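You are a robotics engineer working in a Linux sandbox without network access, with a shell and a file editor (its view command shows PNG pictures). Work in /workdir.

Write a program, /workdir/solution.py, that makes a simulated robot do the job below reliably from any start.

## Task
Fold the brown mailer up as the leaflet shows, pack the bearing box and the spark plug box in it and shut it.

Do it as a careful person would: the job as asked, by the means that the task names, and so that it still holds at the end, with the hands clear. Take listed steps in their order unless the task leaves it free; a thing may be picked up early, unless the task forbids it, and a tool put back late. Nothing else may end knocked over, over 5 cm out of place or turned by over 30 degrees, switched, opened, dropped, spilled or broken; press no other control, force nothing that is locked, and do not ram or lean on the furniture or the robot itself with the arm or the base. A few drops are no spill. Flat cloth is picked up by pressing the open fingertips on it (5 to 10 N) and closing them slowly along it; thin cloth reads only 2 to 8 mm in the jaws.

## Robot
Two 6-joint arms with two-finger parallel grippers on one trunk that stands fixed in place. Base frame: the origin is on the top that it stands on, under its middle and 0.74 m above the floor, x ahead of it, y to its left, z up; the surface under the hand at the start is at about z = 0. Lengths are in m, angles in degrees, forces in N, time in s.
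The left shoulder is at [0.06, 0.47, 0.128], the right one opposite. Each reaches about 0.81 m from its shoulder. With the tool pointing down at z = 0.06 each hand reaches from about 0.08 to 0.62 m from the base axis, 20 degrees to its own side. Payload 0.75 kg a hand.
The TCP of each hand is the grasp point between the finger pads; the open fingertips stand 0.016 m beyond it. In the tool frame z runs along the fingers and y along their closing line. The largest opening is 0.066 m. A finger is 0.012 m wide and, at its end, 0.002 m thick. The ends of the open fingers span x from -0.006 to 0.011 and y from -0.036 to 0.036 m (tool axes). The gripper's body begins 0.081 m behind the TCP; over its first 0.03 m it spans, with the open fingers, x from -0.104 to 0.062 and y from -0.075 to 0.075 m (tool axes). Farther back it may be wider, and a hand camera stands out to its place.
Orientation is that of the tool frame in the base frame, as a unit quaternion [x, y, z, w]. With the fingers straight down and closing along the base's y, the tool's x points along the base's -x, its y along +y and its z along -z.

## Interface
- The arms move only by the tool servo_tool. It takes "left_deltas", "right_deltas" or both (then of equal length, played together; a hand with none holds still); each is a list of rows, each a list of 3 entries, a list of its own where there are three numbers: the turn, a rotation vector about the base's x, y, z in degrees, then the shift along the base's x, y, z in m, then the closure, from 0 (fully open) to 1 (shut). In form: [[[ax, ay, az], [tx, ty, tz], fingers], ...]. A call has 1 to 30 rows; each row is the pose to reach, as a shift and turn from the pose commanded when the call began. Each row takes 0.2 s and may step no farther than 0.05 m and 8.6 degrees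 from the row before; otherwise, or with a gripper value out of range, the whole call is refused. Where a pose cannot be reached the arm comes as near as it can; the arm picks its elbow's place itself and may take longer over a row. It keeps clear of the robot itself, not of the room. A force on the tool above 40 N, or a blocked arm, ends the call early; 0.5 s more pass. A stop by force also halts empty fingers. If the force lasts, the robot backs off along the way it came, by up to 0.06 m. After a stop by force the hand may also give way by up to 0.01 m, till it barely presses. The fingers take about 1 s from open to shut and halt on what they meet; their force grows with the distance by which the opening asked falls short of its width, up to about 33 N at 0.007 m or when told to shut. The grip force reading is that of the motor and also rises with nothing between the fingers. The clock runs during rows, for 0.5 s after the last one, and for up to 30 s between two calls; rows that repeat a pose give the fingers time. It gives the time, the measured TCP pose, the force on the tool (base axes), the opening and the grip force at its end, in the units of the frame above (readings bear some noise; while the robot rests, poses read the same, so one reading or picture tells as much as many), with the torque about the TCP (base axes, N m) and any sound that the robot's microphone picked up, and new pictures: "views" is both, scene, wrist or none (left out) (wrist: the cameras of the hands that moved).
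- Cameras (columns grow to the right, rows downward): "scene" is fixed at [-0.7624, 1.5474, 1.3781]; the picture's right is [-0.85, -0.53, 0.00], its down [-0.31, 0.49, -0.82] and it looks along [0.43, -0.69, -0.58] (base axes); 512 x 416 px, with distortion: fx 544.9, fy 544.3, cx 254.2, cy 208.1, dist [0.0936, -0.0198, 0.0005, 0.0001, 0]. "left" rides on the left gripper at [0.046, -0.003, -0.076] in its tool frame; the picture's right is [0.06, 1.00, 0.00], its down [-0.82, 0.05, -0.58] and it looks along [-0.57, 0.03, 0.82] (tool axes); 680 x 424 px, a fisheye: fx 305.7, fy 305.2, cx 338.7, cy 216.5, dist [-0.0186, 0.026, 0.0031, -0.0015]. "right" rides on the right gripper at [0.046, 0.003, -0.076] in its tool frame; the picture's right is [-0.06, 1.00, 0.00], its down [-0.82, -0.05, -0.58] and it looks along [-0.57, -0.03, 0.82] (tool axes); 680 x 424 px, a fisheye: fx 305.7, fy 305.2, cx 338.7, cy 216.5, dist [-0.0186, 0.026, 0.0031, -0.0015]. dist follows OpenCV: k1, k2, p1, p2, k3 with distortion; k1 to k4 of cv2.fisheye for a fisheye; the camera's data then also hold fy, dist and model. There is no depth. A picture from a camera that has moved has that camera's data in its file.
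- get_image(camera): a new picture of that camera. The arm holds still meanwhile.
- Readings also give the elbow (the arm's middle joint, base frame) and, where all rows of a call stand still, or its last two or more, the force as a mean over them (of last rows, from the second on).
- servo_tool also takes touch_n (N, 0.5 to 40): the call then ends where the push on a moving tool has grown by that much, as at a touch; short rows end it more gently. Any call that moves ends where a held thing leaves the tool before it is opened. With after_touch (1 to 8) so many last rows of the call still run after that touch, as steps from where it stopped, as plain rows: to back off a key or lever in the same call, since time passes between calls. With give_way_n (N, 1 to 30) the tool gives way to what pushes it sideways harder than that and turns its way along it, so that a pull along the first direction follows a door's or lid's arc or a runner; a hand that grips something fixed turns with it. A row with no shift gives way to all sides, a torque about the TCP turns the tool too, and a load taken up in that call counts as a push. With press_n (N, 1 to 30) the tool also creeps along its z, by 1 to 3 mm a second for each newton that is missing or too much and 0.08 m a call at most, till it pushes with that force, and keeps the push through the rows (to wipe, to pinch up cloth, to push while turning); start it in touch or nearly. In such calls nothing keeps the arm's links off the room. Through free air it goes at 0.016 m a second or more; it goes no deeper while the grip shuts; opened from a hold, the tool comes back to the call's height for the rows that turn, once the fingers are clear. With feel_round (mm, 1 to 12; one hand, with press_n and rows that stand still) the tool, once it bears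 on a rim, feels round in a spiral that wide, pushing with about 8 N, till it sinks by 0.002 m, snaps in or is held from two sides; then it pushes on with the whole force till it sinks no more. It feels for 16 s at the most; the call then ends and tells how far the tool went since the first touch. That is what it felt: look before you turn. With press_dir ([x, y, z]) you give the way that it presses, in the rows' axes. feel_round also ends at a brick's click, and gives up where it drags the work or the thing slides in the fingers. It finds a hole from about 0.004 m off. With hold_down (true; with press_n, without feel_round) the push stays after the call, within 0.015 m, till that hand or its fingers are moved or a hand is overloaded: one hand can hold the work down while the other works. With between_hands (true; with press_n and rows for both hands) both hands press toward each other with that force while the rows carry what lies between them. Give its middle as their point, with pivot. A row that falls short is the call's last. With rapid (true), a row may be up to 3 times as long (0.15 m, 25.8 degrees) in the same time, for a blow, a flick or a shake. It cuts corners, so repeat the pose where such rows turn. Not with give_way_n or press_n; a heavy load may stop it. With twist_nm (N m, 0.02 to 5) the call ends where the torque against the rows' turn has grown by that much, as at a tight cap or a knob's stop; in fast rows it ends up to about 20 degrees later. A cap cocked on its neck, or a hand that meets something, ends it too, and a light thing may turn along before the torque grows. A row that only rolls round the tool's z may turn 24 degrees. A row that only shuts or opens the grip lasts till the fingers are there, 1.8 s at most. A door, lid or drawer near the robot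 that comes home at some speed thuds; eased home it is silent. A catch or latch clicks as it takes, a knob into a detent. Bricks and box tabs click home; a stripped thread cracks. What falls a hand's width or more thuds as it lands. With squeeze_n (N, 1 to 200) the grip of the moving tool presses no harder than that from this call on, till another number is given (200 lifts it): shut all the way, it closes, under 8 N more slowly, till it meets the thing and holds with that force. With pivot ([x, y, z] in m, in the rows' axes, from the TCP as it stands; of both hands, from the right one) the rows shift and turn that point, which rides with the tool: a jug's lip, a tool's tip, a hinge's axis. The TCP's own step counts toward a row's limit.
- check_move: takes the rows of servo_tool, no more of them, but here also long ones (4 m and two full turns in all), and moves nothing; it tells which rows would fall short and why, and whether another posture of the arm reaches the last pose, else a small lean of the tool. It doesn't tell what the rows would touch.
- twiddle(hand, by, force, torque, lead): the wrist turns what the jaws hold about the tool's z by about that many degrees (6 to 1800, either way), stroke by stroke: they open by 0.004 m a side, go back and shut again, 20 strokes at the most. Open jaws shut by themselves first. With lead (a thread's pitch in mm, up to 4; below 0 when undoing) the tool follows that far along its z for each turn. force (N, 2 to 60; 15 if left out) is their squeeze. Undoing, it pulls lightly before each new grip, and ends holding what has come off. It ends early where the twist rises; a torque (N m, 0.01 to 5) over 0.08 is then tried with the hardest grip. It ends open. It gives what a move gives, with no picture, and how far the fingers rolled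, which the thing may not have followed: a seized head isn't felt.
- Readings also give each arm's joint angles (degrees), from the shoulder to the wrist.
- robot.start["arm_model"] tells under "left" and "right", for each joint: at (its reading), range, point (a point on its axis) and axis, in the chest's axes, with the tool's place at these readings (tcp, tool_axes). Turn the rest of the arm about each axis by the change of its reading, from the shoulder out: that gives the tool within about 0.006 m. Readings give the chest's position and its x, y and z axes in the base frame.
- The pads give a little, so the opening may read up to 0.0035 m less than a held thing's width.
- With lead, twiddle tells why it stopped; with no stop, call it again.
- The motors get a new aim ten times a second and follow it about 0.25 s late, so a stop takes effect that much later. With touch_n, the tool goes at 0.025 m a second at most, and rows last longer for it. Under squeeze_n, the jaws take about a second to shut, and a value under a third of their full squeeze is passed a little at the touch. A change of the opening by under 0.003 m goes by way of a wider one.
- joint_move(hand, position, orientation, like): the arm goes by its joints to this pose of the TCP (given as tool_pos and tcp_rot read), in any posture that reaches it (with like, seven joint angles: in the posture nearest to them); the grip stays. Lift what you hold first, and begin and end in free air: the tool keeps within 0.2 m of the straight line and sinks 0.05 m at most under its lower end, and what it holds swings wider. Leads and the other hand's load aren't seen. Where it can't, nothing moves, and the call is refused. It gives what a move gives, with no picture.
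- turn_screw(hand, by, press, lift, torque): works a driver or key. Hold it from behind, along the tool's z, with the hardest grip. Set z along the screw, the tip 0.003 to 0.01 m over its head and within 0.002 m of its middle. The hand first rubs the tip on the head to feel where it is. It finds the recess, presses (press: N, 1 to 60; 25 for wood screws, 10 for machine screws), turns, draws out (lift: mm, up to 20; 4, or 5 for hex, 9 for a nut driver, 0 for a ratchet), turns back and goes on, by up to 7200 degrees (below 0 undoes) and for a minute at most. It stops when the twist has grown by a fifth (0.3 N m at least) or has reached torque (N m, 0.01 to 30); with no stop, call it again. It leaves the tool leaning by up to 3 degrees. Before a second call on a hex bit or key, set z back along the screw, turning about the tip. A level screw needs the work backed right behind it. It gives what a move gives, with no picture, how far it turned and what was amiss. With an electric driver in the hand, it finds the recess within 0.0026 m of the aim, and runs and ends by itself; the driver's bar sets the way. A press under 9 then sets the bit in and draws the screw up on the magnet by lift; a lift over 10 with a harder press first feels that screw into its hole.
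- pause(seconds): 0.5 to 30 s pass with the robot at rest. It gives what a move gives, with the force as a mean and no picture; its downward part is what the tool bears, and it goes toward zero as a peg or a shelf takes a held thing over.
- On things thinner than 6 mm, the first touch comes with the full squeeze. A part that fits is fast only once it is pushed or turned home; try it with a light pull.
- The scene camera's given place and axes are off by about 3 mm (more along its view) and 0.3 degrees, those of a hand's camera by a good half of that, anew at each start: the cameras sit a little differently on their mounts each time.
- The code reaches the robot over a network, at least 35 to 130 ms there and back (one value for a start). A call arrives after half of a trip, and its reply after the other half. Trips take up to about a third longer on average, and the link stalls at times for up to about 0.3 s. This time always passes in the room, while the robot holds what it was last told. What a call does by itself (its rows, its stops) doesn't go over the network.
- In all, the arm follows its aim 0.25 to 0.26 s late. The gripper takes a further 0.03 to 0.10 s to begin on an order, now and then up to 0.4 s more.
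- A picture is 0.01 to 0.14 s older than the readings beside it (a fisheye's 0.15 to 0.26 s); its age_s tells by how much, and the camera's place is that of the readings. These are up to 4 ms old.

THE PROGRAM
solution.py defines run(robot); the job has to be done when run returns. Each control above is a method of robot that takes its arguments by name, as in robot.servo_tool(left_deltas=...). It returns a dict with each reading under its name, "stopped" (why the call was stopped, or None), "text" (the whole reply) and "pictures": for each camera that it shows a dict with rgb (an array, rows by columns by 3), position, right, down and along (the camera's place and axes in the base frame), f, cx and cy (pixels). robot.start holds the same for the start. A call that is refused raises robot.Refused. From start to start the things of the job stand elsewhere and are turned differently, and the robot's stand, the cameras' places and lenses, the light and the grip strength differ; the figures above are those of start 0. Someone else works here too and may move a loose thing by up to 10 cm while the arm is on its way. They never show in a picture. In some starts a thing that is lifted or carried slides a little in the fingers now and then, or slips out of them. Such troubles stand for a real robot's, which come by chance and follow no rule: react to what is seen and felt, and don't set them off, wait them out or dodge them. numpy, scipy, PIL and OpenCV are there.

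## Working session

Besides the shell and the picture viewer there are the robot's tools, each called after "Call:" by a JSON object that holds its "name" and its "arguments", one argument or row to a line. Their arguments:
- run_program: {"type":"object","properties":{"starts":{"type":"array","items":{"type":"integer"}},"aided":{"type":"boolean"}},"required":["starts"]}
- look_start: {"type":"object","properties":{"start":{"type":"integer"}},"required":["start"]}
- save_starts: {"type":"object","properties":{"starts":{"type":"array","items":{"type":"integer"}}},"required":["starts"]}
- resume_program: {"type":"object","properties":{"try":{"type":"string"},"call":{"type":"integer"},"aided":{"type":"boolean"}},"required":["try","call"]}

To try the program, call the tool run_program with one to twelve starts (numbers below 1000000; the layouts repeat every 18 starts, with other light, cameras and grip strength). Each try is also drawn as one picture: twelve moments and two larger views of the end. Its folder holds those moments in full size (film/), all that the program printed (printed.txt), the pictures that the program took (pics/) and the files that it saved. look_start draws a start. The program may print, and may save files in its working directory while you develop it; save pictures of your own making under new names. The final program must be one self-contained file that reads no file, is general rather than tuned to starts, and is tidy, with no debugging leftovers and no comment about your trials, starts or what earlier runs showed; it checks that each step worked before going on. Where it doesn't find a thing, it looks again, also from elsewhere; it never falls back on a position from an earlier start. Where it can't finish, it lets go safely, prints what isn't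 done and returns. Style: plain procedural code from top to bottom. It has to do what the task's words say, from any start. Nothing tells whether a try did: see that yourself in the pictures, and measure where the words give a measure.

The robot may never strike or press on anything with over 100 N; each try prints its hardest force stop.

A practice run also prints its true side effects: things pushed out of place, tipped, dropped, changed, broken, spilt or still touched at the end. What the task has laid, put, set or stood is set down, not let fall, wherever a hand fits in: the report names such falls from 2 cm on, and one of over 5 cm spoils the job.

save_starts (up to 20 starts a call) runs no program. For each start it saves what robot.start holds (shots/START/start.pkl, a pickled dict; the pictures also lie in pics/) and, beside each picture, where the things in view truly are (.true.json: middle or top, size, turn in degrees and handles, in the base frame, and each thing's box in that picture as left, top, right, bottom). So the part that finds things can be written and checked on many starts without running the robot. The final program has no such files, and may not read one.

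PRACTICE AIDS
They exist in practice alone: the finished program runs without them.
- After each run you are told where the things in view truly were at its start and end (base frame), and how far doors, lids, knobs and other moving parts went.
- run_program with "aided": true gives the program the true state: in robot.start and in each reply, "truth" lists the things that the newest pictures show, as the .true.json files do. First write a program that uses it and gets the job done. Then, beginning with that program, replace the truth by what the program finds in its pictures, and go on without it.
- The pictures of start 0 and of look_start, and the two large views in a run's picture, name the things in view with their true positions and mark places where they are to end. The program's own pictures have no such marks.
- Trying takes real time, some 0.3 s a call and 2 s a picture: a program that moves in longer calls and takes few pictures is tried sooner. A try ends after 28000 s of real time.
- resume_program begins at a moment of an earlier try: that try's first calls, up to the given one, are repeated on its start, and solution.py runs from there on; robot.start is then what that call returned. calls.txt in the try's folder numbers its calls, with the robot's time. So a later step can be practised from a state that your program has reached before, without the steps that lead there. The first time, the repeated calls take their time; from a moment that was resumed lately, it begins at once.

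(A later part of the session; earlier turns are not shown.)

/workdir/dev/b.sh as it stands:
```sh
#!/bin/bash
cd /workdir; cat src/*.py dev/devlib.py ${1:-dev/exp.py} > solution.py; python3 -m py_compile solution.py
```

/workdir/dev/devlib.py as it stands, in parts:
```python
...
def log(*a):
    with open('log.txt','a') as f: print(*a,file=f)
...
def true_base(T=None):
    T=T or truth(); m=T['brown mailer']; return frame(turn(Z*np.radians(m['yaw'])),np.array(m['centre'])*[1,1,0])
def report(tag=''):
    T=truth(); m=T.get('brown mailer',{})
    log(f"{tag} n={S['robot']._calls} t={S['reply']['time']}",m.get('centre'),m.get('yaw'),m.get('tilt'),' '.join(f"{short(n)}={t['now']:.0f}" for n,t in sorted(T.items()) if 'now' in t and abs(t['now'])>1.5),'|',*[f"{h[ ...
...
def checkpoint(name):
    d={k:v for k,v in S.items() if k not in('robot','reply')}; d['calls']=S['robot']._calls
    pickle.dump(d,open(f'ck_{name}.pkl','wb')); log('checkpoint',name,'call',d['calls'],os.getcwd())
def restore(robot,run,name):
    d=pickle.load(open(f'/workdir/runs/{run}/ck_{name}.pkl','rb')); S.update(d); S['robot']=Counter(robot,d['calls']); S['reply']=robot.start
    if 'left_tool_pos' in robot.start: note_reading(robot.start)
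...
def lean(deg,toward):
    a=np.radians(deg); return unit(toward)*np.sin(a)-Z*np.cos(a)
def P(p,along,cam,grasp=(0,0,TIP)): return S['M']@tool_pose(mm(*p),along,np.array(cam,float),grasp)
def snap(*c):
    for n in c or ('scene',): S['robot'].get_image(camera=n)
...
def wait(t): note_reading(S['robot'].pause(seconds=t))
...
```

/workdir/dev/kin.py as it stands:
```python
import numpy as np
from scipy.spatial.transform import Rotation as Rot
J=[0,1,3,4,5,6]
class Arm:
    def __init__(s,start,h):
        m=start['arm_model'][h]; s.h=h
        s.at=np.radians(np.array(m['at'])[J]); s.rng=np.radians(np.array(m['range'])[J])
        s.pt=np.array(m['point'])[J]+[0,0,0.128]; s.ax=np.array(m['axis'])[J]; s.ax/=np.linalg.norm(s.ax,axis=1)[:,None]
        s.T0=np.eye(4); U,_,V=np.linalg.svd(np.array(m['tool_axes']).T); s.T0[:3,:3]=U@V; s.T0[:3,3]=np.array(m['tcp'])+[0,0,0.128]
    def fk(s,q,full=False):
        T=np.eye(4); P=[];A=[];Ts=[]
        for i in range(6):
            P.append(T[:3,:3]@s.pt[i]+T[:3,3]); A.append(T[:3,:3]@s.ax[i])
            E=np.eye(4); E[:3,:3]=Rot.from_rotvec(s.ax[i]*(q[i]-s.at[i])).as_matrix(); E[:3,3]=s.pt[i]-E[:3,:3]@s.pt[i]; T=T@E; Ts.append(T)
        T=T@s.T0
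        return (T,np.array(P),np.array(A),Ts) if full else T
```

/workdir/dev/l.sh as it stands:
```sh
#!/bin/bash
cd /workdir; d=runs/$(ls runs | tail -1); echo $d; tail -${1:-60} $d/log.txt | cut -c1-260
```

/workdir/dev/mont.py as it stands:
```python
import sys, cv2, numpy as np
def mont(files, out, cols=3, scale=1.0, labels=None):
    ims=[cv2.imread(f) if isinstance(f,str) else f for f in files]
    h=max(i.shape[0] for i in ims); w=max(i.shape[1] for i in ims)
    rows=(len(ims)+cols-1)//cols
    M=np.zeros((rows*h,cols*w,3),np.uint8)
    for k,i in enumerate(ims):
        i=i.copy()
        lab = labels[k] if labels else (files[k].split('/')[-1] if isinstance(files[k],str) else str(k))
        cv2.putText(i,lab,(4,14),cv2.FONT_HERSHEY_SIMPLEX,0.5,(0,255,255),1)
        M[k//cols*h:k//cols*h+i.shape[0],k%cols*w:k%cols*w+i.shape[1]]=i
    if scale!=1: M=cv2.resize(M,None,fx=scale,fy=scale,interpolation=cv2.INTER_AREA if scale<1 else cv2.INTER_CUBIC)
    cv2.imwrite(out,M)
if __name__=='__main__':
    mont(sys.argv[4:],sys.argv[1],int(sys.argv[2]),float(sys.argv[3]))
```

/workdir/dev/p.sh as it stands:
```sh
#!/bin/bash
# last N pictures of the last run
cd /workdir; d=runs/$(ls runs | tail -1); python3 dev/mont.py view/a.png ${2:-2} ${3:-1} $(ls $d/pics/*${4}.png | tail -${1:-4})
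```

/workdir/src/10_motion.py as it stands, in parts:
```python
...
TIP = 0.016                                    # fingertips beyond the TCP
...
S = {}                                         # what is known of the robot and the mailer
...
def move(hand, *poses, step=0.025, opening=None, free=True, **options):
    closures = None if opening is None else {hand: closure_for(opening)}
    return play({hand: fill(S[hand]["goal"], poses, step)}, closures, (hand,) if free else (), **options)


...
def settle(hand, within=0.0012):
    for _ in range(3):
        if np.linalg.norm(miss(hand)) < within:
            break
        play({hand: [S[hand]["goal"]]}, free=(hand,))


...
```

Call:
{"name": "resume_program", "arguments": {
  "try": "runs/006_start7",
  "call": 43,
  "aided": true
}}

```text
start 7: the program ran to its end; ended at 99 s after 26 calls; force stops 0; side effects: mailer is still touched; mailer left front ear is still touched; picture: runs/009_start7/film.png
truly, at the start (base frame, m): brown mailer middle [0.175, 0.055, 0.002], turned 107.0 degrees; bearing box middle [0.296, 0.347, 0.009], turned -43.0 degrees; brown mailer inside top [0.171, 0.053, 0.003], turned 107.0 degrees; spark plug box middle [0.167, -0.367, 0.011], turned 121.0 degrees; brown mailer left front ear middle [0.291, -0.03, 0.002], turned to -0.0 degrees (shut 90.0, open 0.0); brown mailer left wall top middle [0.222, -0.098, 0.002], turned to 0.0 degrees (shut 90.0, open 0.0); brown mailer left inner wall middle [0.232, -0.131, 0.002], turned to 0.0 degrees (shut 90.0, open 0.0); brown mailer left outer wall middle [0.211, -0.065, 0.002], turned to -0.0 degrees (shut 90.0, open 0.0); brown mailer right front ear middle [0.224, 0.19, 0.002], turned to -0.0 degrees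 (shut 90.0, open 0.0); brown mailer front wall middle [0.259, 0.08, 0.002], turned to 0.0 degrees (shut 90.0, open 0.0); brown mailer left back ear middle [0.126, -0.081, 0.002], turned to 0.0 degrees (shut 90.0, open 0.0); brown mailer right wall top middle [0.128, 0.207, 0.002], turned to 0.0 degrees (shut 90.0, open 0.0); brown mailer right outer wall middle [0.138, 0.174, 0.002], turned to -0.0 degrees (shut 90.0, open 0.0); brown mailer right inner wall middle [0.118, 0.24, 0.002], turned to 0.0 degrees (shut 90.0, open 0.0); brown mailer back wall middle [0.09, 0.029, 0.002], turned to -0.0 degrees (shut 90.0, open 0.0); brown mailer left lid wing middle [0.038, -0.097, 0.002], turned to 0.0 degrees (shut 90.0, open 0.0)
truly, at the end (base frame, m): brown mailer middle [0.178, 0.058, 0.002], turned 110.0 degrees; bearing box middle [0.296, 0.347, 0.009], turned -43.0 degrees; brown mailer inside top [0.175, 0.056, 0.003], turned 110.0 degrees; spark plug box middle [0.167, -0.367, 0.011], turned 121.0 degrees; brown mailer left front ear middle [0.299, -0.02, 0.004], turned to 6.4 degrees (shut 90.0, open 0.0); brown mailer back wall middle [0.096, 0.027, 0.002], turned to 0.0 degrees (shut 90.0, open 0.0); brown mailer right outer wall middle [0.135, 0.175, 0.002], turned to 0.0 degrees (shut 90.0, open 0.0); brown mailer left wall top middle [0.234, -0.092, 0.002], turned to -0.0 degrees (shut 90.0, open 0.0); brown mailer left outer wall middle [0.222, -0.059, 0.002], turned to -0.0 degrees (shut 90.0, open 0.0); brown mailer right back ear middle [0.057, 0.136, 0.002], turned to 0.0 degrees (shut 90.0, open 0.0); brown mailer left inner wall middle [0.246, -0.124, 0.002], turned to -0.0 degrees (shut 90.0, open 0.0); brown mailer right wall top middle [0.123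, 0.208, 0.002], turned to -0.0 degrees (shut 90.0, open 0.0); brown mailer front wall middle [0.261, 0.088, 0.002], turned to 0.0 degrees (shut 90.0, open 0.0); brown mailer right front ear middle [0.22, 0.196, 0.002], turned to 0.0 degrees (shut 90.0, open 0.0); brown mailer right inner wall middle [0.111, 0.24, 0.002], turned to -0.0 degrees (shut 90.0, open 0.0); brown mailer lid middle [0.015, -0.003, 0.002], turned to -0.0 degrees (shut 90.0, open 0.0)
truly, parts that move: brown mailer left front ear turns from 90 (shut) to 0 (open) degrees: -0 at the start, -0 to 6.4 on the way, 6.4 at the end; brown mailer left wall top turns from 90 (shut) to 0 (open) degrees: 0 at the start, 0 to 0 on the way, -0 at the end; brown mailer left inner wall turns from 90 (shut) to 0 (open) degrees: 0 at the start, 0 to 0 on the way, -0 at the end; brown mailer left outer wall turns from 90 (shut) to 0 (open) degrees: -0 at the start, -0 to -0 on the way, -0 at the end; brown mailer right front ear turns from 90 (shut) to 0 (open) degrees: -0 at the start, -0 to -0 on the way, 0 at the end; brown mailer front wall turns from 90 (shut) to 0 (open) degrees: 0 at the start, 0 to 0 on the way, 0 at the end; brown mailer left back ear turns from 90 (shut) to 0 (open) degrees: 0 at the start, 0 to 0 on the way, -0 at the end; brown mailer right wall top turns from 90 (shut) to 0 (open) degrees: 0 at the start, 0 to 0 on the way, -0 at the end
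```

```bash
cd /workdir; dev/l.sh; dev/p.sh 4
```

```text
runs/009_start7
hold n=49 t=78.5 [0.175, 0.054, 0.002] 107.0 0  | l:[0.1 0.6 7.9] r:[0.  1.7 2.6] 
[0.4, -0.3, 23.9]
[39.2, 22.8, 0.0, 114.0, 79.3, 46.6, -30.3]
scoop (-154, 2) n=55 t=86.4 [0.175, 0.054, 0.002] 107.0 0  | l:[0.2 0.2 8.1] r:[-0.4 -0.3  0.2] 
[-6.5, -7.1, 4.2]
scoop (-152, -2) n=56 t=87.8 [0.175, 0.054, 0.002] 107.0 0  | l:[0.2 0.2 8.2] r:[ 0.2 -1.   1. ] 
[-9.2, -10.0, 5.2]
scoop (-148, -2) n=57 t=89.0 [0.175, 0.054, 0.002] 107.0 0  | l:[0.2 0.2 8.2] r:[ 0.7 -0.5  0.9] 
[-8.8, -9.9, 4.6]
scoop (-144, -2) n=58 t=90.1 [0.175, 0.054, 0.002] 107.0 0  | l:[0.2 0.2 8.2] r:[ 0.9 -1.4  0.9] 
[-8.5, -11.0, 5.0]
scoop (-141, -2) n=59 t=91.3 [0.175, 0.054, 0.002] 107.0 0  | l:[0.3 0.2 8.2] r:[ 2.4 -2.4  0.7] 
[-10.6, -15.5, 7.0]
scoop (-138, -2) n=61 t=92.5 [0.176, 0.055, 0.002] 108.0 0  | l:[0.3 0.2 8.2] r:[ 4.5 -3.8  0.9] 
[-8.1, -17.7, 8.9]
scoop (-135, -2) n=62 t=93.7 [0.176, 0.055, 0.002] 108.0 0  | l:[0.3 0.3 8.2] r:[ 6.6 -5.1  1.1] 
[-5.9, -19.4, 9.2]
scoop (-132, 0) n=63 t=94.9 [0.177, 0.056, 0.002] 108.0 0  | l:[0.3 0.4 8.2] r:[ 8.6 -6.6 -0.5] 
[-1.2, -13.3, -2.7]
scoop (-129, 4) n=65 t=96.3 [0.177, 0.056, 0.002] 109.0 0 lfe=2 | l:[0.2 0.4 8.2] r:[10.8 -7.9 -3.3] 
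[0.9, -12.2, -4.7]
scoop (-126, 8) n=66 t=97.7 [0.177, 0.056, 0.002] 109.0 0 lfe=2 | l:[0.2 0.5 8.2] r:[ 12.  -10.2  -6.6] 
[4.3, -11.9, -6.0]
scoop (-120, 12) n=67 t=99.3 [0.178, 0.058, 0.002] 110.0 0 lfe=6 | l:[-0.   0.7  8.1] r:[ 16.9 -11.9  -6.8] 
[6.4, -13.2, -5.2]
checkpoint a call 69 /workdir/runs/009_start7
```

View /workdir/view/a.png

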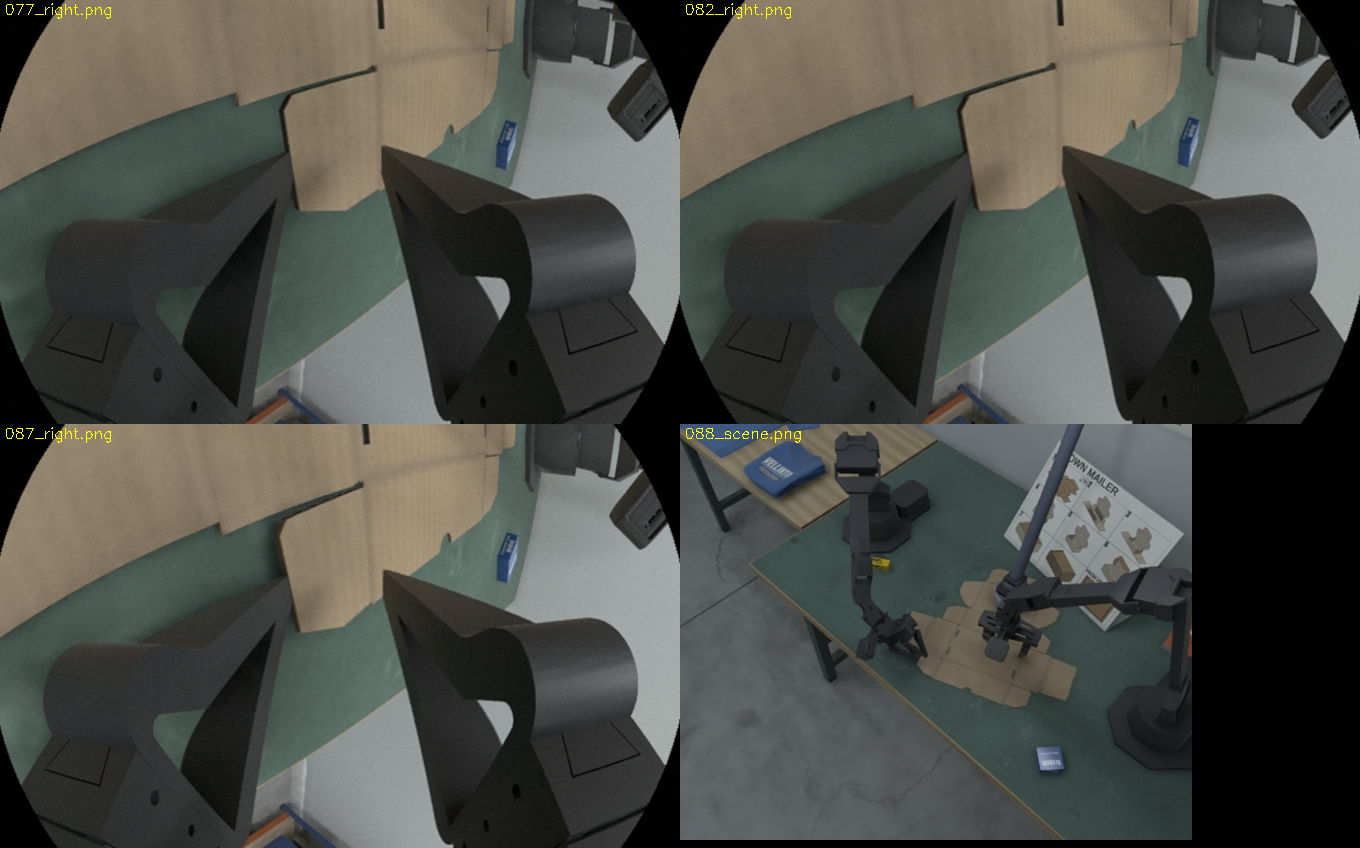

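```bash
cd /workdir; cat > dev/exp.py <<'E'
def run(robot):
    restore(robot,'006_start7','cal'); snap()
    al=lean(0,-X)
    move('left',P((50,20,40),al,Y),opening=0.066); move('left',P((50,20,10),al,Y),step=0.008); settle('left')
    move('left',P((50,20,-3),al,Y),step=0.003,free=False); report(f'hold'); log(S['reply']['left_contact_force'])
    a=lean(45,X); g=(0.0025,0,TIP)
    move('right',P((-160,-85,40),a,Y,g),opening=0.0); move('right',P((-153,-85,8),a,Y,g),step=0.008); settle('right'); snap('right')
    for p in ((-150,0),(-135,0),(-134,6),(-132,12),(-130,18),(-126,24)):
        move('right',P((p[0],-85,p[1]),a,Y,g),step=0.002,free=False); report(f'scoop {p}'); log(S['reply']['right_contact_force'])
    snap('right')
    def arc(t,r=42): return P((-90-r*np.cos(np.radians(t)),-85,1.5+r*np.sin(np.radians(t))),a,Y,g)
    t0=35
    for tm in (60,90,120,150):
        move('right',*[arc(t) for t in range(t0,tm+1,5)],step=0.006,free=False); report(f'at {tm}'); 
        if tm in(90,150): snap('right')
        t0=max(15,tm-80)
        move('right',*[arc(t) for t in range(tm,t0-1,-5)],step=0.006,free=False); report(f'back {t0}'); wait(5); report('5s')
    wait(25); report('30s')
    snap('right','scene'); checkpoint('a')
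E
dev/b.sh
```

```text
(no output)
```

Call:
{"name": "resume_program", "arguments": {
  "try": "runs/006_start7",
  "call": 43,
  "aided": true
}}

```text
start 7: the program ran to its end; ended at 173 s after 33 calls; force stops 0; side effects: mailer is still touched; picture: runs/010_start7/film.png
truly, at the start (base frame, m): brown mailer middle [0.175, 0.055, 0.002], turned 107.0 degrees; bearing box middle [0.296, 0.347, 0.009], turned -43.0 degrees; brown mailer inside top [0.171, 0.053, 0.003], turned 107.0 degrees; spark plug box middle [0.167, -0.367, 0.011], turned 121.0 degrees; brown mailer left front ear middle [0.291, -0.03, 0.002], turned to -0.0 degrees (shut 90.0, open 0.0); brown mailer left wall top middle [0.222, -0.098, 0.002], turned to 0.0 degrees (shut 90.0, open 0.0); brown mailer left inner wall middle [0.232, -0.131, 0.002], turned to 0.0 degrees (shut 90.0, open 0.0); brown mailer left outer wall middle [0.211, -0.065, 0.002], turned to -0.0 degrees (shut 90.0, open 0.0); brown mailer right front ear middle [0.224, 0.19, 0.002], turned to -0.0 degrees (shut 90.0, open 0.0); brown mailer front wall middle [0.259, 0.08, 0.002], turned to 0.0 degrees (shut 90.0, open 0.0); brown mailer left back ear middle [0.126, -0.081, 0.002], turned to 0.0 degrees (shut 90.0, open 0.0); brown mailer right wall top middle [0.128, 0.207, 0.002], turned to 0.0 degrees (shut 90.0, open 0.0); brown mailer right outer wall middle [0.138, 0.174, 0.002], turned to -0.0 degrees (shut 90.0, open 0.0); brown mailer right inner wall middle [0.118, 0.24, 0.002], turned to 0.0 degrees (shut 90.0, open 0.0); brown mailer back wall middle [0.09, 0.029, 0.002], turned to -0.0 degrees (shut 90.0, open 0.0); brown mailer left lid wing middle [0.038, -0.097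, 0.002], turned to 0.0 degrees (shut 90.0, open 0.0)
truly, at the end (base frame, m): brown mailer middle [0.181, 0.06, 0.002], turned 113.0 degrees; bearing box middle [0.296, 0.347, 0.009], turned -43.0 degrees; brown mailer inside top [0.178, 0.059, 0.003], turned 113.0 degrees; spark plug box middle [0.167, -0.367, 0.011], turned 121.0 degrees; brown mailer left front ear middle [0.305, -0.011, 0.01], turned to 18.9 degrees (shut 90.0, open 0.0); brown mailer back wall middle [0.1, 0.026, 0.002], turned to 0.0 degrees (shut 90.0, open 0.0); brown mailer left outer wall middle [0.23, -0.055, 0.002], turned to -0.0 degrees (shut 90.0, open 0.0); brown mailer right outer wall middle [0.133, 0.176, 0.002], turned to 0.0 degrees (shut 90.0, open 0.0); brown mailer left wall top middle [0.243, -0.087, 0.002], turned to -0.0 degrees (shut 90.0, open 0.0); brown mailer right back ear middle [0.057, 0.133, 0.002], turned to 0.0 degrees (shut 90.0, open 0.0); brown mailer left inner wall middle [0.256, -0.119, 0.002], turned to -0.0 degrees (shut 90.0, open 0.0); brown mailer right wall top middle [0.12, 0.208, 0.002], turned to -0.0 degrees (shut 90.0, open 0.0); brown mailer front wall middle [0.262, 0.094, 0.002], turned to 0.0 degrees (shut 90.0, open 0.0); brown mailer right front ear middle [0.217, 0.2, 0.002], turned to 0.0 degrees (shut 90.0, open 0.0); brown mailer right inner wall middle [0.106, 0.239, 0.002], turned to -0.0 degrees (shut 90.0, open 0.0); brown mailer lid middle [0.02, -0.007, 0.002], turned to -0.0 degrees (shut 90.0, open 0.0)
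truly, parts that move: brown mailer left front ear turns from 90 (shut) to 0 (open) degrees: -0 at the start, -0 to 48.5 on the way, 18.9 at the end; brown mailer left wall top turns from 90 (shut) to 0 (open) degrees: 0 at the start, 0 to 0 on the way, -0 at the end; brown mailer left inner wall turns from 90 (shut) to 0 (open) degrees: 0 at the start, 0 to 0 on the way, -0 at the end; brown mailer left outer wall turns from 90 (shut) to 0 (open) degrees: -0 at the start, -0 to -0 on the way, -0 at the end; brown mailer right front ear turns from 90 (shut) to 0 (open) degrees: -0 at the start, -0 to -0 on the way, 0 at the end; brown mailer front wall turns from 90 (shut) to 0 (open) degrees: 0 at the start, 0 to 1.1 on the way, 0 at the end; brown mailer left back ear turns from 90 (shut) to 0 (open) degrees: 0 at the start, 0 to 0 on the way, 0 at the end; brown mailer right wall top turns from 90 (shut) to 0 (open) degrees: 0 at the start, 0 to 0 on the way, -0 at the end
```

```bash
cd /workdir; dev/l.sh; dev/p.sh 6 3 0.7
```

```text
runs/010_start7
hold n=49 t=78.3 [0.175, 0.055, 0.002] 107.0 0  | l:[0.3 0.  5.2] r:[-0.1  1.7  2.7] 
[-0.5, -1.9, 13.2]
scoop (-150, 0) n=53 t=84.5 [0.175, 0.054, 0.002] 107.0 0  | l:[ 0.3 -0.   5.2] r:[-0.4 -0.9 -0.3] 
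[-9.1, -8.9, 3.6]
scoop (-135, 0) n=54 t=86.8 [0.178, 0.057, 0.002] 110.0 0  | l:[0.3 0.3 5.2] r:[ 3.7 -3.2 -1.3] 
[-7.7, -14.0, 3.7]
scoop (-134, 6) n=55 t=88.4 [0.178, 0.058, 0.002] 110.0 0  | l:[0.3 0.3 5.2] r:[ 2.2 -4.1 -7.1] 
[1.1, -4.1, -9.5]
scoop (-132, 12) n=56 t=90.0 [0.179, 0.058, 0.002] 111.0 0 lfe=5 | l:[0.3 0.4 5.2] r:[ 3.2 -4.9 -7.9] 
[-0.4, -5.8, -9.1]
scoop (-130, 18) n=57 t=91.5 [0.179, 0.059, 0.002] 111.0 0 lfe=12 | l:[0.3 0.5 5.2] r:[ 4.4 -5.1 -8. ] 
[-0.3, -5.5, -9.0]
scoop (-126, 24) n=58 t=93.1 [0.18, 0.059, 0.002] 111.0 0 lfe=20 | l:[0.1 0.7 5.1] r:[ 6.2 -5.3 -6.8] 
[0.6, -6.5, -7.7]
at 60 n=60 t=95.2 [0.18, 0.06, 0.002] 112.0 0 lfe=48 | l:[-0.   0.8  5.1] r:[ 7.2 -3.2  0.6] 
back 15 n=61 t=98.0 [0.18, 0.06, 0.002] 112.0 0 lfe=12 | l:[-0.   0.8  5.1] r:[ 0.2 -0.7  0.4] 
5s n=62 t=103.5 [0.18, 0.06, 0.002] 112.0 0 lfe=10 | l:[-0.   0.7  5.1] r:[ 0.5 -1.6 -1.9] 
at 90 n=63 t=107.5 [0.181, 0.06, 0.002] 112.0 0 lfe=19 | l:[0.1 0.7 5.1] r:[ 0.9 -0.6 -2.4] 
back 15 n=65 t=111.5 [0.181, 0.06, 0.002] 112.0 0 lfe=13 | l:[0.1 0.7 5.1] r:[0.4 0.5 0.5] 
5s n=66 t=117.1 [0.181, 0.06, 0.002] 112.0 0 lfe=11 | l:[0.1 0.6 5.1] r:[ 0.6 -0.8 -1.4] 
at 120 n=67 t=122.3 [0.181, 0.061, 0.002] 113.0 0 lfe=19 | l:[0.1 0.6 5.1] r:[-0.5 -1.1 -1.8] 
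back 40 n=68 t=126.5 [0.181, 0.061, 0.002] 113.0 0 lfe=19 | l:[0.1 0.6 5.1] r:[-1.3 -1.8 -5. ] 
5s n=69 t=132.0 [0.181, 0.061, 0.002] 113.0 0 lfe=19 | l:[0.1 0.5 5.1] r:[-1.3 -2.9 -6.1] 
at 150 n=70 t=137.4 [0.181, 0.061, 0.002] 113.0 0 lfe=19 | l:[0.1 0.5 5.1] r:[ 0.6  0.1 -2.7] 
back 70 n=72 t=141.7 [0.181, 0.061, 0.002] 113.0 0 lfe=19 | l:[0.2 0.5 5.1] r:[ 0.3 -0.6 -6.8] 
5s n=73 t=147.2 [0.181, 0.061, 0.002] 113.0 0 lfe=19 | l:[0.2 0.4 5.1] r:[-0.3 -1.3 -6.1] 
30s n=74 t=172.8 [0.181, 0.06, 0.002] 113.0 0 lfe=19 | l:[0.2 0.3 5.2] r:[-0.2 -1.9 -2.1] 
checkpoint a call 76 /workdir/runs/010_start7
```

View /workdir/view/a.png

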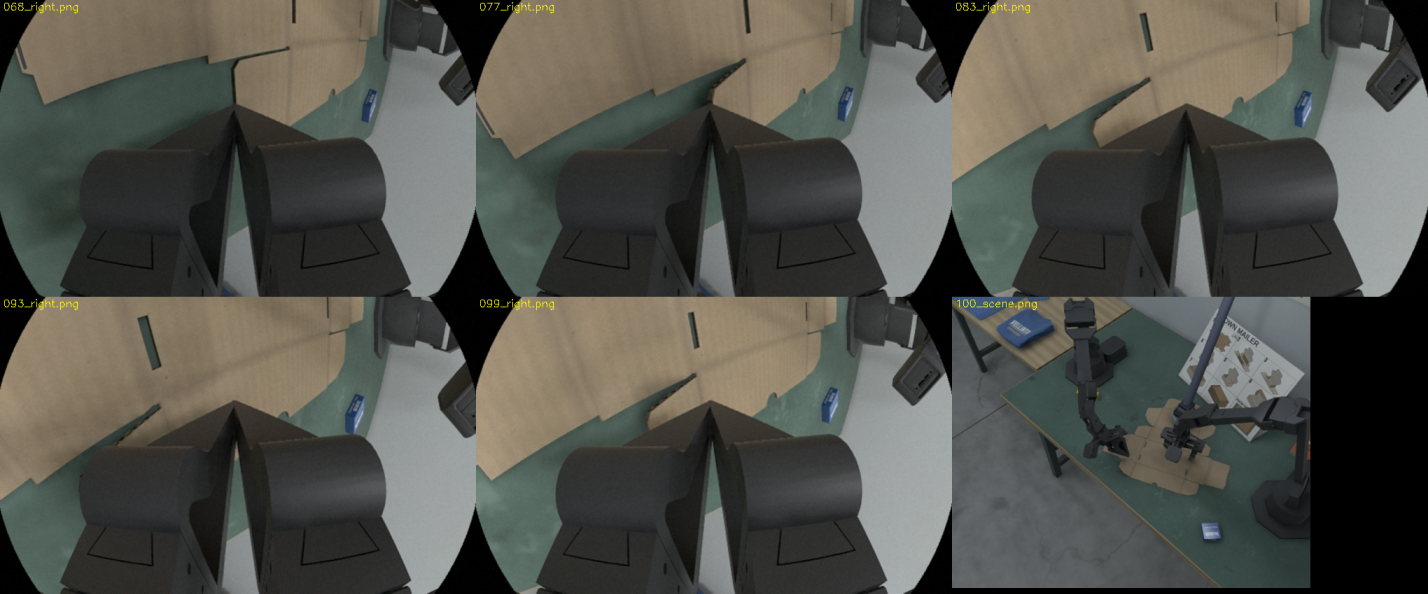

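```bash
cd /workdir/dev; cat > t3.py <<'E'
from kin import *
import pickle, cv2
np.set_printoptions(suppress=True,linewidth=200,precision=2)
am,L=pickle.load(open('../runs/005_start6/log.pkl','rb'))
img=np.full((900,1500,3),255,np.uint8)
for hi,h in enumerate(('left','right')):
    A=Arm({'arm_model':am},h)
    C=np.degrees([l[0][h] for l in L]); Q=np.array([np.array(l[3][h+'_joint angles'])[J] for l in L]); E=Q-C
    tau=[];G=[]
    for l,q in zip(L,Q):
        T,P,Ax,_=A.fk(np.radians(q),True); Jc=np.vstack([np.cross(Ax,T[:3,3]-P).T,Ax.T]); tau.append(Jc.T@np.r_[l[3][h+'_contact_force'],l[3][h+'_wrist_torque']])
    tau=np.array(tau); sc=[1,6,4,0.5,0.7,0.3]
    for j in range(6):
        x0=250*j+125;y0=450*hi+225
        cv2.line(img,(x0-120,y0),(x0+120,y0),(0,0,0));cv2.line(img,(x0,y0-200),(x0,y0+200),(0,0,0))
        for t in (-2,-1,1,2): cv2.line(img,(x0-120,y0-80*t),(x0+120,y0-80*t),(200,200,200))
        for k in range(1,len(L)):
            cv2.circle(img,(int(x0+100*tau[k,j]/sc[j]),int(y0-80*E[k,j])),3,[(255,0,0),(0,160,0),(0,0,255),(0,160,200)][k//34],-1 if L[k][2] else 1)
        o=[]
        for g in range(4):
            s=slice(34*g+1,34*g+34); p=np.polyfit(tau[s,j],E[s,j],1); o.append((round(57.3/p[0]),round(float(np.std(E[s,j]-np.polyval(p,tau[s,j]))),2),np.percentile(tau[s,j],[5,95]).round(2).tolist()))
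        print(h,j,o)
cv2.imwrite('../view/a.png',img)
E
python3 t3.py
```

```text
left 0 [(193, 0.16, [-0.76, 0.59]), (127, 0.13, [-0.61, 0.51]), (287, 0.15, [-0.97, 0.78]), (254, 0.18, [-0.58, 0.47])]
left 1 [(199, 0.48, [-1.63, 2.72]), (147, 0.53, [-1.25, 2.42]), (137, 0.31, [-1.58, 1.95]), (3240, 0.47, [-1.0, 1.23])]
left 2 [(461, 0.14, [-3.18, 4.05]), (464, 0.15, [-2.98, 3.2]), (411, 0.13, [-2.64, 2.93]), (462, 0.13, [-3.55, 3.81])]
left 3 [(536, 0.36, [-0.35, 0.25]), (648, 0.21, [-0.34, 0.37]), (161, 0.7, [-0.4, 0.36]), (216, 0.23, [-0.44, 0.37])]
left 4 [(3526, 0.23, [-1.82, 2.26]), (1657, 0.19, [-2.08, 1.75]), (678, 0.29, [-0.91, 0.85]), (2326, 0.21, [-2.09, 1.86])]
left 5 [(-25, 0.29, [-0.09, 0.07]), (18, 0.25, [-0.05, 0.05]), (-44, 0.68, [-0.09, 0.09]), (-66, 0.31, [-0.07, 0.07])]
right 0 [(202, 0.09, [-0.64, 0.52]), (171, 0.13, [-0.53, 0.44]), (1225, 0.17, [-0.92, 0.89]), (238, 0.15, [-0.53, 0.38])]
right 1 [(416, 0.57, [-1.54, 1.79]), (622, 0.66, [-1.25, 1.82]), (146, 0.42, [-1.55, 2.24]), (166, 0.5, [-1.31, 1.87])]
right 2 [(469, 0.14, [-4.16, 4.41]), (530, 0.12, [-4.16, 4.56]), (423, 0.21, [-3.24, 3.87]), (470, 0.14, [-3.98, 4.06])]
right 3 [(67, 0.27, [-0.48, 0.28]), (367, 0.25, [-0.33, 0.29]), (-83, 0.67, [-0.56, 0.5]), (96, 0.32, [-0.58, 0.31])]
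right 4 [(-937, 0.32, [-2.45, 2.17]), (2381, 0.26, [-3.06, 2.71]), (1748, 0.36, [-1.17, 1.2]), (2807, 0.23, [-2.4, 1.72])]
right 5 [(-177, 0.36, [-0.11, 0.08]), (33, 0.27, [-0.06, 0.06]), (-44, 0.69, [-0.07, 0.1]), (-19, 0.39, [-0.09, 0.07])]
```

```bash
cd /workdir/dev; cat > t3.py <<'E'
from kin import *
import pickle, cv2
np.set_printoptions(suppress=True,linewidth=200,precision=2)
am,L=pickle.load(open('../runs/005_start6/log.pkl','rb'))
for hi,h in enumerate(('left','right')):
    A=Arm({'arm_model':am},h)
    C=np.degrees([l[0][h] for l in L]); Q=np.array([np.array(l[3][h+'_joint angles'])[J] for l in L]); E=Q-C
    X=[]
    for l,q in zip(L,Q):
        T,P,Ax,_=A.fk(np.radians(q),True); F=np.array(l[3][h+'_contact_force']); M=np.array(l[3][h+'_wrist_torque'])
        X.append(np.c_[np.cross(Ax,T[:3,3]-P)@F,np.cross(Ax,P[4]-P)@F,Ax@M,Ax@np.cross(T[:3,3]-P[4],F)])
    X=np.array(X); G=np.eye(4)[np.arange(len(L))//34]
    for j in range(6):
        for cols in ([0],[1],[2],[0,1,2]):
            B=np.c_[X[:,j][:,cols],G]; w=np.linalg.lstsq(B,E[:,j],rcond=None)[0]; print(j,cols,w[:len(cols)],round(np.std(E[:,j]-B@w),2),end=' | ')
        print()
E
python3 t3.py
```

```text
0 [0] [0.21] 0.18 | 0 [1] [0.39] 0.16 | 0 [2] [0.38] 0.2 | 0 [0, 1, 2] [0.04 0.4  0.7 ] 0.15 | 
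1 [0] [0.3] 0.5 | 1 [1] [0.46] 0.19 | 1 [2] [0.34] 0.6 | 1 [0, 1, 2] [0.06 0.43 0.5 ] 0.16 | 
2 [0] [0.12] 0.15 | 2 [1] [0.23] 0.14 | 2 [2] [0.05] 0.33 | 2 [0, 1, 2] [0.04 0.17 0.25] 0.13 | 
3 [0] [0.01] 0.42 | 3 [1] [128.1] 0.42 | 3 [2] [2.23] 0.39 | 3 [0, 1, 2] [ 0.1  63.5   2.26] 0.39 | 
4 [0] [-0.] 0.23 | 4 [1] [0.] 0.23 | 4 [2] [0.61] 0.18 | 4 [0, 1, 2] [ 0.01 -0.    0.62] 0.18 | 
5 [0] [27.37] 0.43 | 5 [1] [38.68] 0.43 | 5 [2] [-0.77] 0.43 | 5 [0, 1, 2] [32.93 50.88 -0.8 ] 0.43 | 
0 [0] [0.11] 0.15 | 0 [1] [0.18] 0.15 | 0 [2] [0.06] 0.16 | 0 [0, 1, 2] [0.11 0.16 0.4 ] 0.14 | 
1 [0] [0.21] 0.58 | 1 [1] [0.45] 0.26 | 1 [2] [0.16] 0.63 | 1 [0, 1, 2] [0.11 0.44 0.59] 0.19 | 
2 [0] [0.12] 0.17 | 2 [1] [0.21] 0.17 | 2 [2] [-0.05] 0.38 | 2 [0, 1, 2] [0.05 0.14 0.2 ] 0.15 | 
3 [0] [-0.18] 0.44 | 3 [1] [472.85] 0.44 | 3 [2] [2.02] 0.42 | 3 [0, 1, 2] [   0.67 1274.57    1.93] 0.4 | 
4 [0] [-0.04] 0.29 | 4 [1] [0.] 0.3 | 4 [2] [0.62] 0.21 | 4 [0, 1, 2] [-0.02  0.    0.6 ] 0.21 | 
5 [0] [51.44] 0.46 | 5 [1] [-185.5] 0.46 | 5 [2] [-0.82] 0.46 | 5 [0, 1, 2] [ 100.31 -327.84   -0.76] 0.46 | 
```

```bash
cd /workdir; cat > dev/exp.py <<'E'
def run(robot):
    restore(robot,'010_start7','a'); snap(); S['M']=true_base()
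    a=lean(45,X); g=(0.0025,0,TIP)
    move('right',P((-160,-85,50),a,Y,g)); move('right',P((-160,-85,5),a,Y,g),step=0.008); settle('right')
    move('right',P((-128,-85,4),a,Y,g),step=0.004); report('under'); snap('right')
    def arc(t,r=38): return P((-90-r*np.cos(np.radians(t)),-85,1.5+r*np.sin(np.radians(t))),a,Y,g)
    t0=10
    for tm in (60,90,120,150):
        move('right',*[arc(t) for t in range(t0,tm+1,5)],step=0.006); report(f'at {tm}'); 
        if tm in(90,150): snap('right')
        t0=max(15,tm-60)
        move('right',*[arc(t) for t in range(tm,t0-1,-5)],step=0.006); report(f'back {t0}'); wait(5); report('5s')
    wait(25); report('30s')
    snap('right','scene'); checkpoint('a')
E
dev/b.sh
```

```text
(no output)
```

Call:
{"name": "resume_program", "arguments": {
  "try": "runs/010_start7",
  "call": 76,
  "aided": true
}}

```text
start 7: the program ran to its end; ended at 259 s after 25 calls; force stops 0; side effects: mailer is still touched; mailer left front ear is still touched; picture: runs/011_start7/film.png
truly, at the start (base frame, m): brown mailer middle [0.175, 0.055, 0.002], turned 107.0 degrees; bearing box middle [0.296, 0.347, 0.009], turned -43.0 degrees; brown mailer inside top [0.171, 0.053, 0.003], turned 107.0 degrees; spark plug box middle [0.167, -0.367, 0.011], turned 121.0 degrees; brown mailer left front ear middle [0.291, -0.03, 0.002], turned to -0.0 degrees (shut 90.0, open 0.0); brown mailer left wall top middle [0.222, -0.098, 0.002], turned to 0.0 degrees (shut 90.0, open 0.0); brown mailer left inner wall middle [0.232, -0.131, 0.002], turned to 0.0 degrees (shut 90.0, open 0.0); brown mailer left outer wall middle [0.211, -0.065, 0.002], turned to -0.0 degrees (shut 90.0, open 0.0); brown mailer right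 front ear middle [0.224, 0.19, 0.002], turned to -0.0 degrees (shut 90.0, open 0.0); brown mailer front wall middle [0.259, 0.08, 0.002], turned to 0.0 degrees (shut 90.0, open 0.0); brown mailer left back ear middle [0.126, -0.081, 0.002], turned to 0.0 degrees (shut 90.0, open 0.0); brown mailer right wall top middle [0.128, 0.207, 0.002], turned to 0.0 degrees (shut 90.0, open 0.0); brown mailer right outer wall middle [0.138, 0.174, 0.002], turned to -0.0 degrees (shut 90.0, open 0.0); brown mailer right inner wall middle [0.118, 0.24, 0.002], turned to 0.0 degrees (shut 90.0, open 0.0); brown mailer back wall middle [0.09, 0.029, 0.002], turned to -0.0 degrees (shut 90.0, open 0.0); brown mailer left lid wing middle [0.038, -0.097, 0.002], turned to 0.0 degrees (shut 90.0, open 0.0)
truly, at the end (base frame, m): brown mailer middle [0.183, 0.063, 0.002], turned 115.0 degrees; bearing box middle [0.296, 0.347, 0.009], turned -43.0 degrees; brown mailer inside top [0.18, 0.061, 0.003], turned 115.0 degrees; spark plug box middle [0.167, -0.367, 0.011], turned 121.0 degrees; brown mailer left front ear middle [0.3, 0.016, 0.027], turned to 86.3 degrees (shut 90.0, open 0.0); brown mailer back wall middle [0.103, 0.026, 0.002], turned to 0.0 degrees (shut 90.0, open 0.0); brown mailer right outer wall middle [0.13, 0.176, 0.002], turned to 0.1 degrees (shut 90.0, open 0.0); brown mailer right back ear middle [0.056, 0.13, 0.002], turned to 0.1 degrees (shut 90.0, open 0.0); brown mailer left outer wall middle [0.236, -0.051, 0.002], turned to -0.0 degrees (shut 90.0, open 0.0); brown mailer left wall top middle [0.251, -0.082, 0.002], turned to 0.0 degrees (shut 90.0, open 0.0); brown mailer right wall top middle [0.116, 0.208, 0.002], turned to -0.0 degrees (shut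 90.0, open 0.0); brown mailer front wall middle [0.263, 0.1, 0.002], turned to -0.0 degrees (shut 90.0, open 0.0); brown mailer left inner wall middle [0.265, -0.113, 0.002], turned to -0.0 degrees (shut 90.0, open 0.0); brown mailer right front ear middle [0.213, 0.204, 0.002], turned to 0.1 degrees (shut 90.0, open 0.0); brown mailer right inner wall middle [0.101, 0.239, 0.002], turned to -0.0 degrees (shut 90.0, open 0.0); brown mailer lid middle [0.025, -0.011, 0.002], turned to -0.0 degrees (shut 90.0, open 0.0)
truly, parts that move: brown mailer left front ear turns from 90 (shut) to 0 (open) degrees: -0 at the start, -0 to 140.8 on the way, 86.3 at the end; brown mailer left wall top turns from 90 (shut) to 0 (open) degrees: 0 at the start, 0 to 0 on the way, 0 at the end; brown mailer left inner wall turns from 90 (shut) to 0 (open) degrees: 0 at the start, 0 to 0 on the way, -0 at the end; brown mailer left outer wall turns from 90 (shut) to 0 (open) degrees: -0 at the start, -0 to -0 on the way, -0 at the end; brown mailer right front ear turns from 90 (shut) to 0 (open) degrees: -0 at the start, -0 to 0.1 on the way, 0.1 at the end; brown mailer front wall turns from 90 (shut) to 0 (open) degrees: 0 at the start, 0 to 1.1 on the way, -0 at the end; brown mailer left back ear turns from 90 (shut) to 0 (open) degrees: 0 at the start, 0 to 0 on the way, 0 at the end; brown mailer right wall top turns from 90 (shut) to 0 (open) degrees: 0 at the start, 0 to 0 on the way, -0 at the end
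```

```bash
cd /workdir; dev/l.sh; dev/p.sh 4 2 0.7
```

```text
runs/011_start7
under n=83 t=181.7 [0.183, 0.062, 0.002] 114.0 0 lfe=19 | l:[0.1 0.4 5.1] r:[ 7.9 -4.9  1. ] 
at 60 n=85 t=184.7 [0.183, 0.063, 0.002] 115.0 0 lfe=64 | l:[-0.5  0.8  5.1] r:[-7.5  2.1 -9.6] 
back 15 n=86 t=187.5 [0.183, 0.063, 0.002] 115.0 0 lfe=38 | l:[-0.5  0.8  5.1] r:[0.8 1.5 8.3] 
5s n=87 t=193.1 [0.183, 0.063, 0.002] 115.0 0 lfe=37 | l:[-0.4  0.7  5.1] r:[0.5 0.6 6.7] 
at 90 n=88 t=197.0 [0.183, 0.063, 0.002] 115.0 0 lfe=88 | l:[-0.4  0.7  5.1] r:[-0.  -0.3 -2.1] 
back 30 n=90 t=200.5 [0.183, 0.063, 0.002] 115.0 0 lfe=44 | l:[-0.4  0.7  5.1] r:[-1.   0.8  0.1] 
5s n=91 t=206.1 [0.183, 0.063, 0.002] 115.0 0 lfe=44 | l:[-0.4  0.6  5.1] r:[-1.2 -0.1 -1.3] 
at 120 n=92 t=210.6 [0.183, 0.063, 0.002] 115.0 0 lfe=116 | l:[-0.4  0.6  5.1] r:[ 1.  -0.2  0.7] 
back 60 n=93 t=214.0 [0.183, 0.063, 0.002] 115.0 0 lfe=61 | l:[-0.4  0.5  5.1] r:[-1.8 -0.7 -5.4] 
5s n=94 t=219.6 [0.183, 0.063, 0.002] 115.0 0 lfe=61 | l:[-0.3  0.5  5.1] r:[-2.  -1.5 -4.7] 
at 150 n=95 t=224.2 [0.183, 0.063, 0.002] 115.0 0 lfe=141 | l:[-0.3  0.5  5.1] r:[0.8 2.2 6. ] 
back 90 n=97 t=227.6 [0.183, 0.063, 0.002] 115.0 0 lfe=87 | l:[-0.3  0.4  5.1] r:[-0.2 -1.7 -6.6] 
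5s n=98 t=233.2 [0.183, 0.063, 0.002] 115.0 0 lfe=86 | l:[-0.3  0.4  5.1] r:[-0.8 -2.7 -5.7] 
30s n=99 t=258.8 [0.183, 0.063, 0.002] 115.0 0 lfe=86 | l:[-0.2  0.3  5.2] r:[-0.6 -2.9 -1.3] 
checkpoint a call 101 /workdir/runs/011_start7
```

```bash
cd /workdir; cat > dev/exp.py <<'E'
def run(robot):
    restore(robot,'011_start7','a'); snap(); S['M']=true_base()
    a=lean(45,X); g=(0.0025,0,TIP)
    def arc(t,r=38): return P((-90-r*np.cos(np.radians(t)),-85,1.5+r*np.sin(np.radians(t))),a,Y,g)
    def away(t):
        move('right',*[arc(k) for k in range(t,49,-5)],P((-150,-85,15),a,Y,g),step=0.006); report('away'); wait(3); report('3s'); wait(20); report('23s')
    away(85)
    for tm,r,w in ((150,38,20),(165,38,0.5),(172,40,0.5),(172,40,20)):
        move('right',P((-135,-85,10),a,Y,g),*[arc(t,r) for t in range(25,tm+1,5)],arc(tm,r),step=0.006); settle('right'); report(f'at {tm}'); wait(w)
        away(tm)
    snap('right','scene'); checkpoint('a')
E
dev/b.sh
```

```text
(no output)
```

Call:
{"name": "resume_program", "arguments": {
  "try": "runs/011_start7",
  "call": 101,
  "aided": true
}}

```text
start 7: the program ran to its end; ended at 500 s after 43 calls; force stops 0; side effects: mailer is still touched; picture: runs/012_start7/film.png
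truly, at the start (base frame, m): brown mailer middle [0.175, 0.055, 0.002], turned 107.0 degrees; bearing box middle [0.296, 0.347, 0.009], turned -43.0 degrees; brown mailer inside top [0.171, 0.053, 0.003], turned 107.0 degrees; spark plug box middle [0.167, -0.367, 0.011], turned 121.0 degrees; brown mailer left front ear middle [0.291, -0.03, 0.002], turned to -0.0 degrees (shut 90.0, open 0.0); brown mailer left wall top middle [0.222, -0.098, 0.002], turned to 0.0 degrees (shut 90.0, open 0.0); brown mailer left inner wall middle [0.232, -0.131, 0.002], turned to 0.0 degrees (shut 90.0, open 0.0); brown mailer left outer wall middle [0.211, -0.065, 0.002], turned to -0.0 degrees (shut 90.0, open 0.0); brown mailer right front ear middle [0.224, 0.19, 0.002], turned to -0.0 degrees (shut 90.0, open 0.0); brown mailer front wall middle [0.259, 0.08, 0.002], turned to 0.0 degrees (shut 90.0, open 0.0); brown mailer left back ear middle [0.126, -0.081, 0.002], turned to 0.0 degrees (shut 90.0, open 0.0); brown mailer right wall top middle [0.128, 0.207, 0.002], turned to 0.0 degrees (shut 90.0, open 0.0); brown mailer right outer wall middle [0.138, 0.174, 0.002], turned to -0.0 degrees (shut 90.0, open 0.0); brown mailer right inner wall middle [0.118, 0.24, 0.002], turned to 0.0 degrees (shut 90.0, open 0.0); brown mailer back wall middle [0.09, 0.029, 0.002], turned to -0.0 degrees (shut 90.0, open 0.0); brown mailer left lid wing middle [0.038, -0.097, 0.002], turned to 0.0 degrees (shut 90.0, open 0.0)
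truly, at the end (base frame, m): brown mailer middle [0.184, 0.062, 0.002], turned 115.0 degrees; bearing box middle [0.296, 0.347, 0.009], turned -43.0 degrees; brown mailer inside top [0.18, 0.061, 0.003], turned 115.0 degrees; spark plug box middle [0.167, -0.367, 0.011], turned 121.0 degrees; brown mailer left front ear middle [0.298, 0.023, 0.026], turned to 103.7 degrees (shut 90.0, open 0.0); brown mailer back wall middle [0.104, 0.025, 0.002], turned to 0.0 degrees (shut 90.0, open 0.0); brown mailer left wall top middle [0.251, -0.082, 0.002], turned to 0.0 degrees (shut 90.0, open 0.0); brown mailer right outer wall middle [0.131, 0.176, 0.002], turned to 0.1 degrees (shut 90.0, open 0.0); brown mailer left outer wall middle [0.237, -0.051, 0.002], turned to -0.0 degrees (shut 90.0, open 0.0); brown mailer right back ear middle [0.056, 0.13, 0.002], turned to 0.1 degrees (shut 90.0, open 0.0); brown mailer left inner wall middle [0.266, -0.113, 0.002], turned to -0.0 degrees (shut 90.0, open 0.0); brown mailer right wall top middle [0.116, 0.207, 0.002], turned to -0.0 degrees (shut 90.0, open 0.0); brown mailer front wall middle [0.263, 0.1, 0.002], turned to -0.0 degrees (shut 90.0, open 0.0); brown mailer right front ear middle [0.213, 0.203, 0.002], turned to 0.1 degrees (shut 90.0, open 0.0); brown mailer right inner wall middle [0.101, 0.238, 0.002], turned to -0.0 degrees (shut 90.0, open 0.0); brown mailer lid middle [0.026, -0.011, 0.002], turned to -0.0 degrees (shut 90.0, open 0.0)
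truly, parts that move: brown mailer left front ear turns from 90 (shut) to 0 (open) degrees: -0 at the start, -0 to 172 on the way, 103.7 at the end; brown mailer left wall top turns from 90 (shut) to 0 (open) degrees: 0 at the start, 0 to 0 on the way, 0 at the end; brown mailer left inner wall turns from 90 (shut) to 0 (open) degrees: 0 at the start, 0 to 0 on the way, -0 at the end; brown mailer left outer wall turns from 90 (shut) to 0 (open) degrees: -0 at the start, -0 to -0 on the way, -0 at the end; brown mailer right front ear turns from 90 (shut) to 0 (open) degrees: -0 at the start, -0 to 0.1 on the way, 0.1 at the end; brown mailer front wall turns from 90 (shut) to 0 (open) degrees: 0 at the start, 0 to 1 on the way, -0 at the end; brown mailer left back ear turns from 90 (shut) to 0 (open) degrees: 0 at the start, 0 to 0 on the way, 0 at the end; brown mailer right wall top turns from 90 (shut) to 0 (open) degrees: 0 at the start, 0 to 0 on the way, -0 at the end
```

```bash
cd /workdir; dev/l.sh | cut -c1-75
```

```text
runs/012_start7
away n=103 t=263.0 [0.183, 0.063, 0.002] 115.0 0 lfe=74 | l:[-0.3 -0.   5.2
3s n=104 t=266.6 [0.183, 0.063, 0.002] 115.0 0 lfe=74 | l:[-0.3 -0.   5.2] 
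23s n=105 t=287.1 [0.183, 0.063, 0.002] 115.0 0 lfe=74 | l:[-0.3 -0.1  5.2]
at 150 n=108 t=295.9 [0.183, 0.063, 0.002] 115.0 0 lfe=150 | l:[-0.2 -0.1  
away n=110 t=322.9 [0.183, 0.063, 0.002] 115.0 0 lfe=91 | l:[-0.2 -0.2  5.2
3s n=111 t=326.4 [0.183, 0.063, 0.002] 115.0 0 lfe=91 | l:[-0.2 -0.2  5.2] 
23s n=112 t=347.0 [0.183, 0.063, 0.002] 115.0 0 lfe=91 | l:[-0.1 -0.2  5.2]
at 165 n=117 t=358.2 [0.183, 0.063, 0.002] 115.0 0 lfe=169 | l:[-0.1 -0.4  
away n=120 t=366.9 [0.183, 0.063, 0.002] 115.0 0 lfe=99 | l:[-0.1 -0.4  5.2
3s n=121 t=370.4 [0.183, 0.062, 0.002] 115.0 0 lfe=99 | l:[-0.1 -0.4  5.2] 
23s n=122 t=391.0 [0.183, 0.062, 0.002] 115.0 0 lfe=99 | l:[-0.1 -0.5  5.2]
at 172 n=127 t=402.5 [0.183, 0.062, 0.002] 115.0 0 lfe=172 | l:[ 0.  -0.5  
away n=130 t=411.3 [0.183, 0.062, 0.002] 115.0 0 lfe=102 | l:[ 0.  -0.5  5.
3s n=131 t=414.9 [0.183, 0.062, 0.002] 115.0 0 lfe=102 | l:[ 0.  -0.5  5.2]
23s n=132 t=435.4 [0.183, 0.062, 0.002] 115.0 0 lfe=102 | l:[ 0.  -0.5  5.2
at 172 n=137 t=446.9 [0.184, 0.063, 0.002] 115.0 0 lfe=172 | l:[ 0.  -0.5  
away n=140 t=475.4 [0.184, 0.062, 0.002] 115.0 0 lfe=104 | l:[ 0.  -0.6  5.
3s n=141 t=478.9 [0.184, 0.062, 0.002] 115.0 0 lfe=104 | l:[ 0.  -0.6  5.2]
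23s n=142 t=499.5 [0.184, 0.062, 0.002] 115.0 0 lfe=104 | l:[ 0.1 -0.6  5.2
checkpoint a call 144 /workdir/runs/012_start7
```

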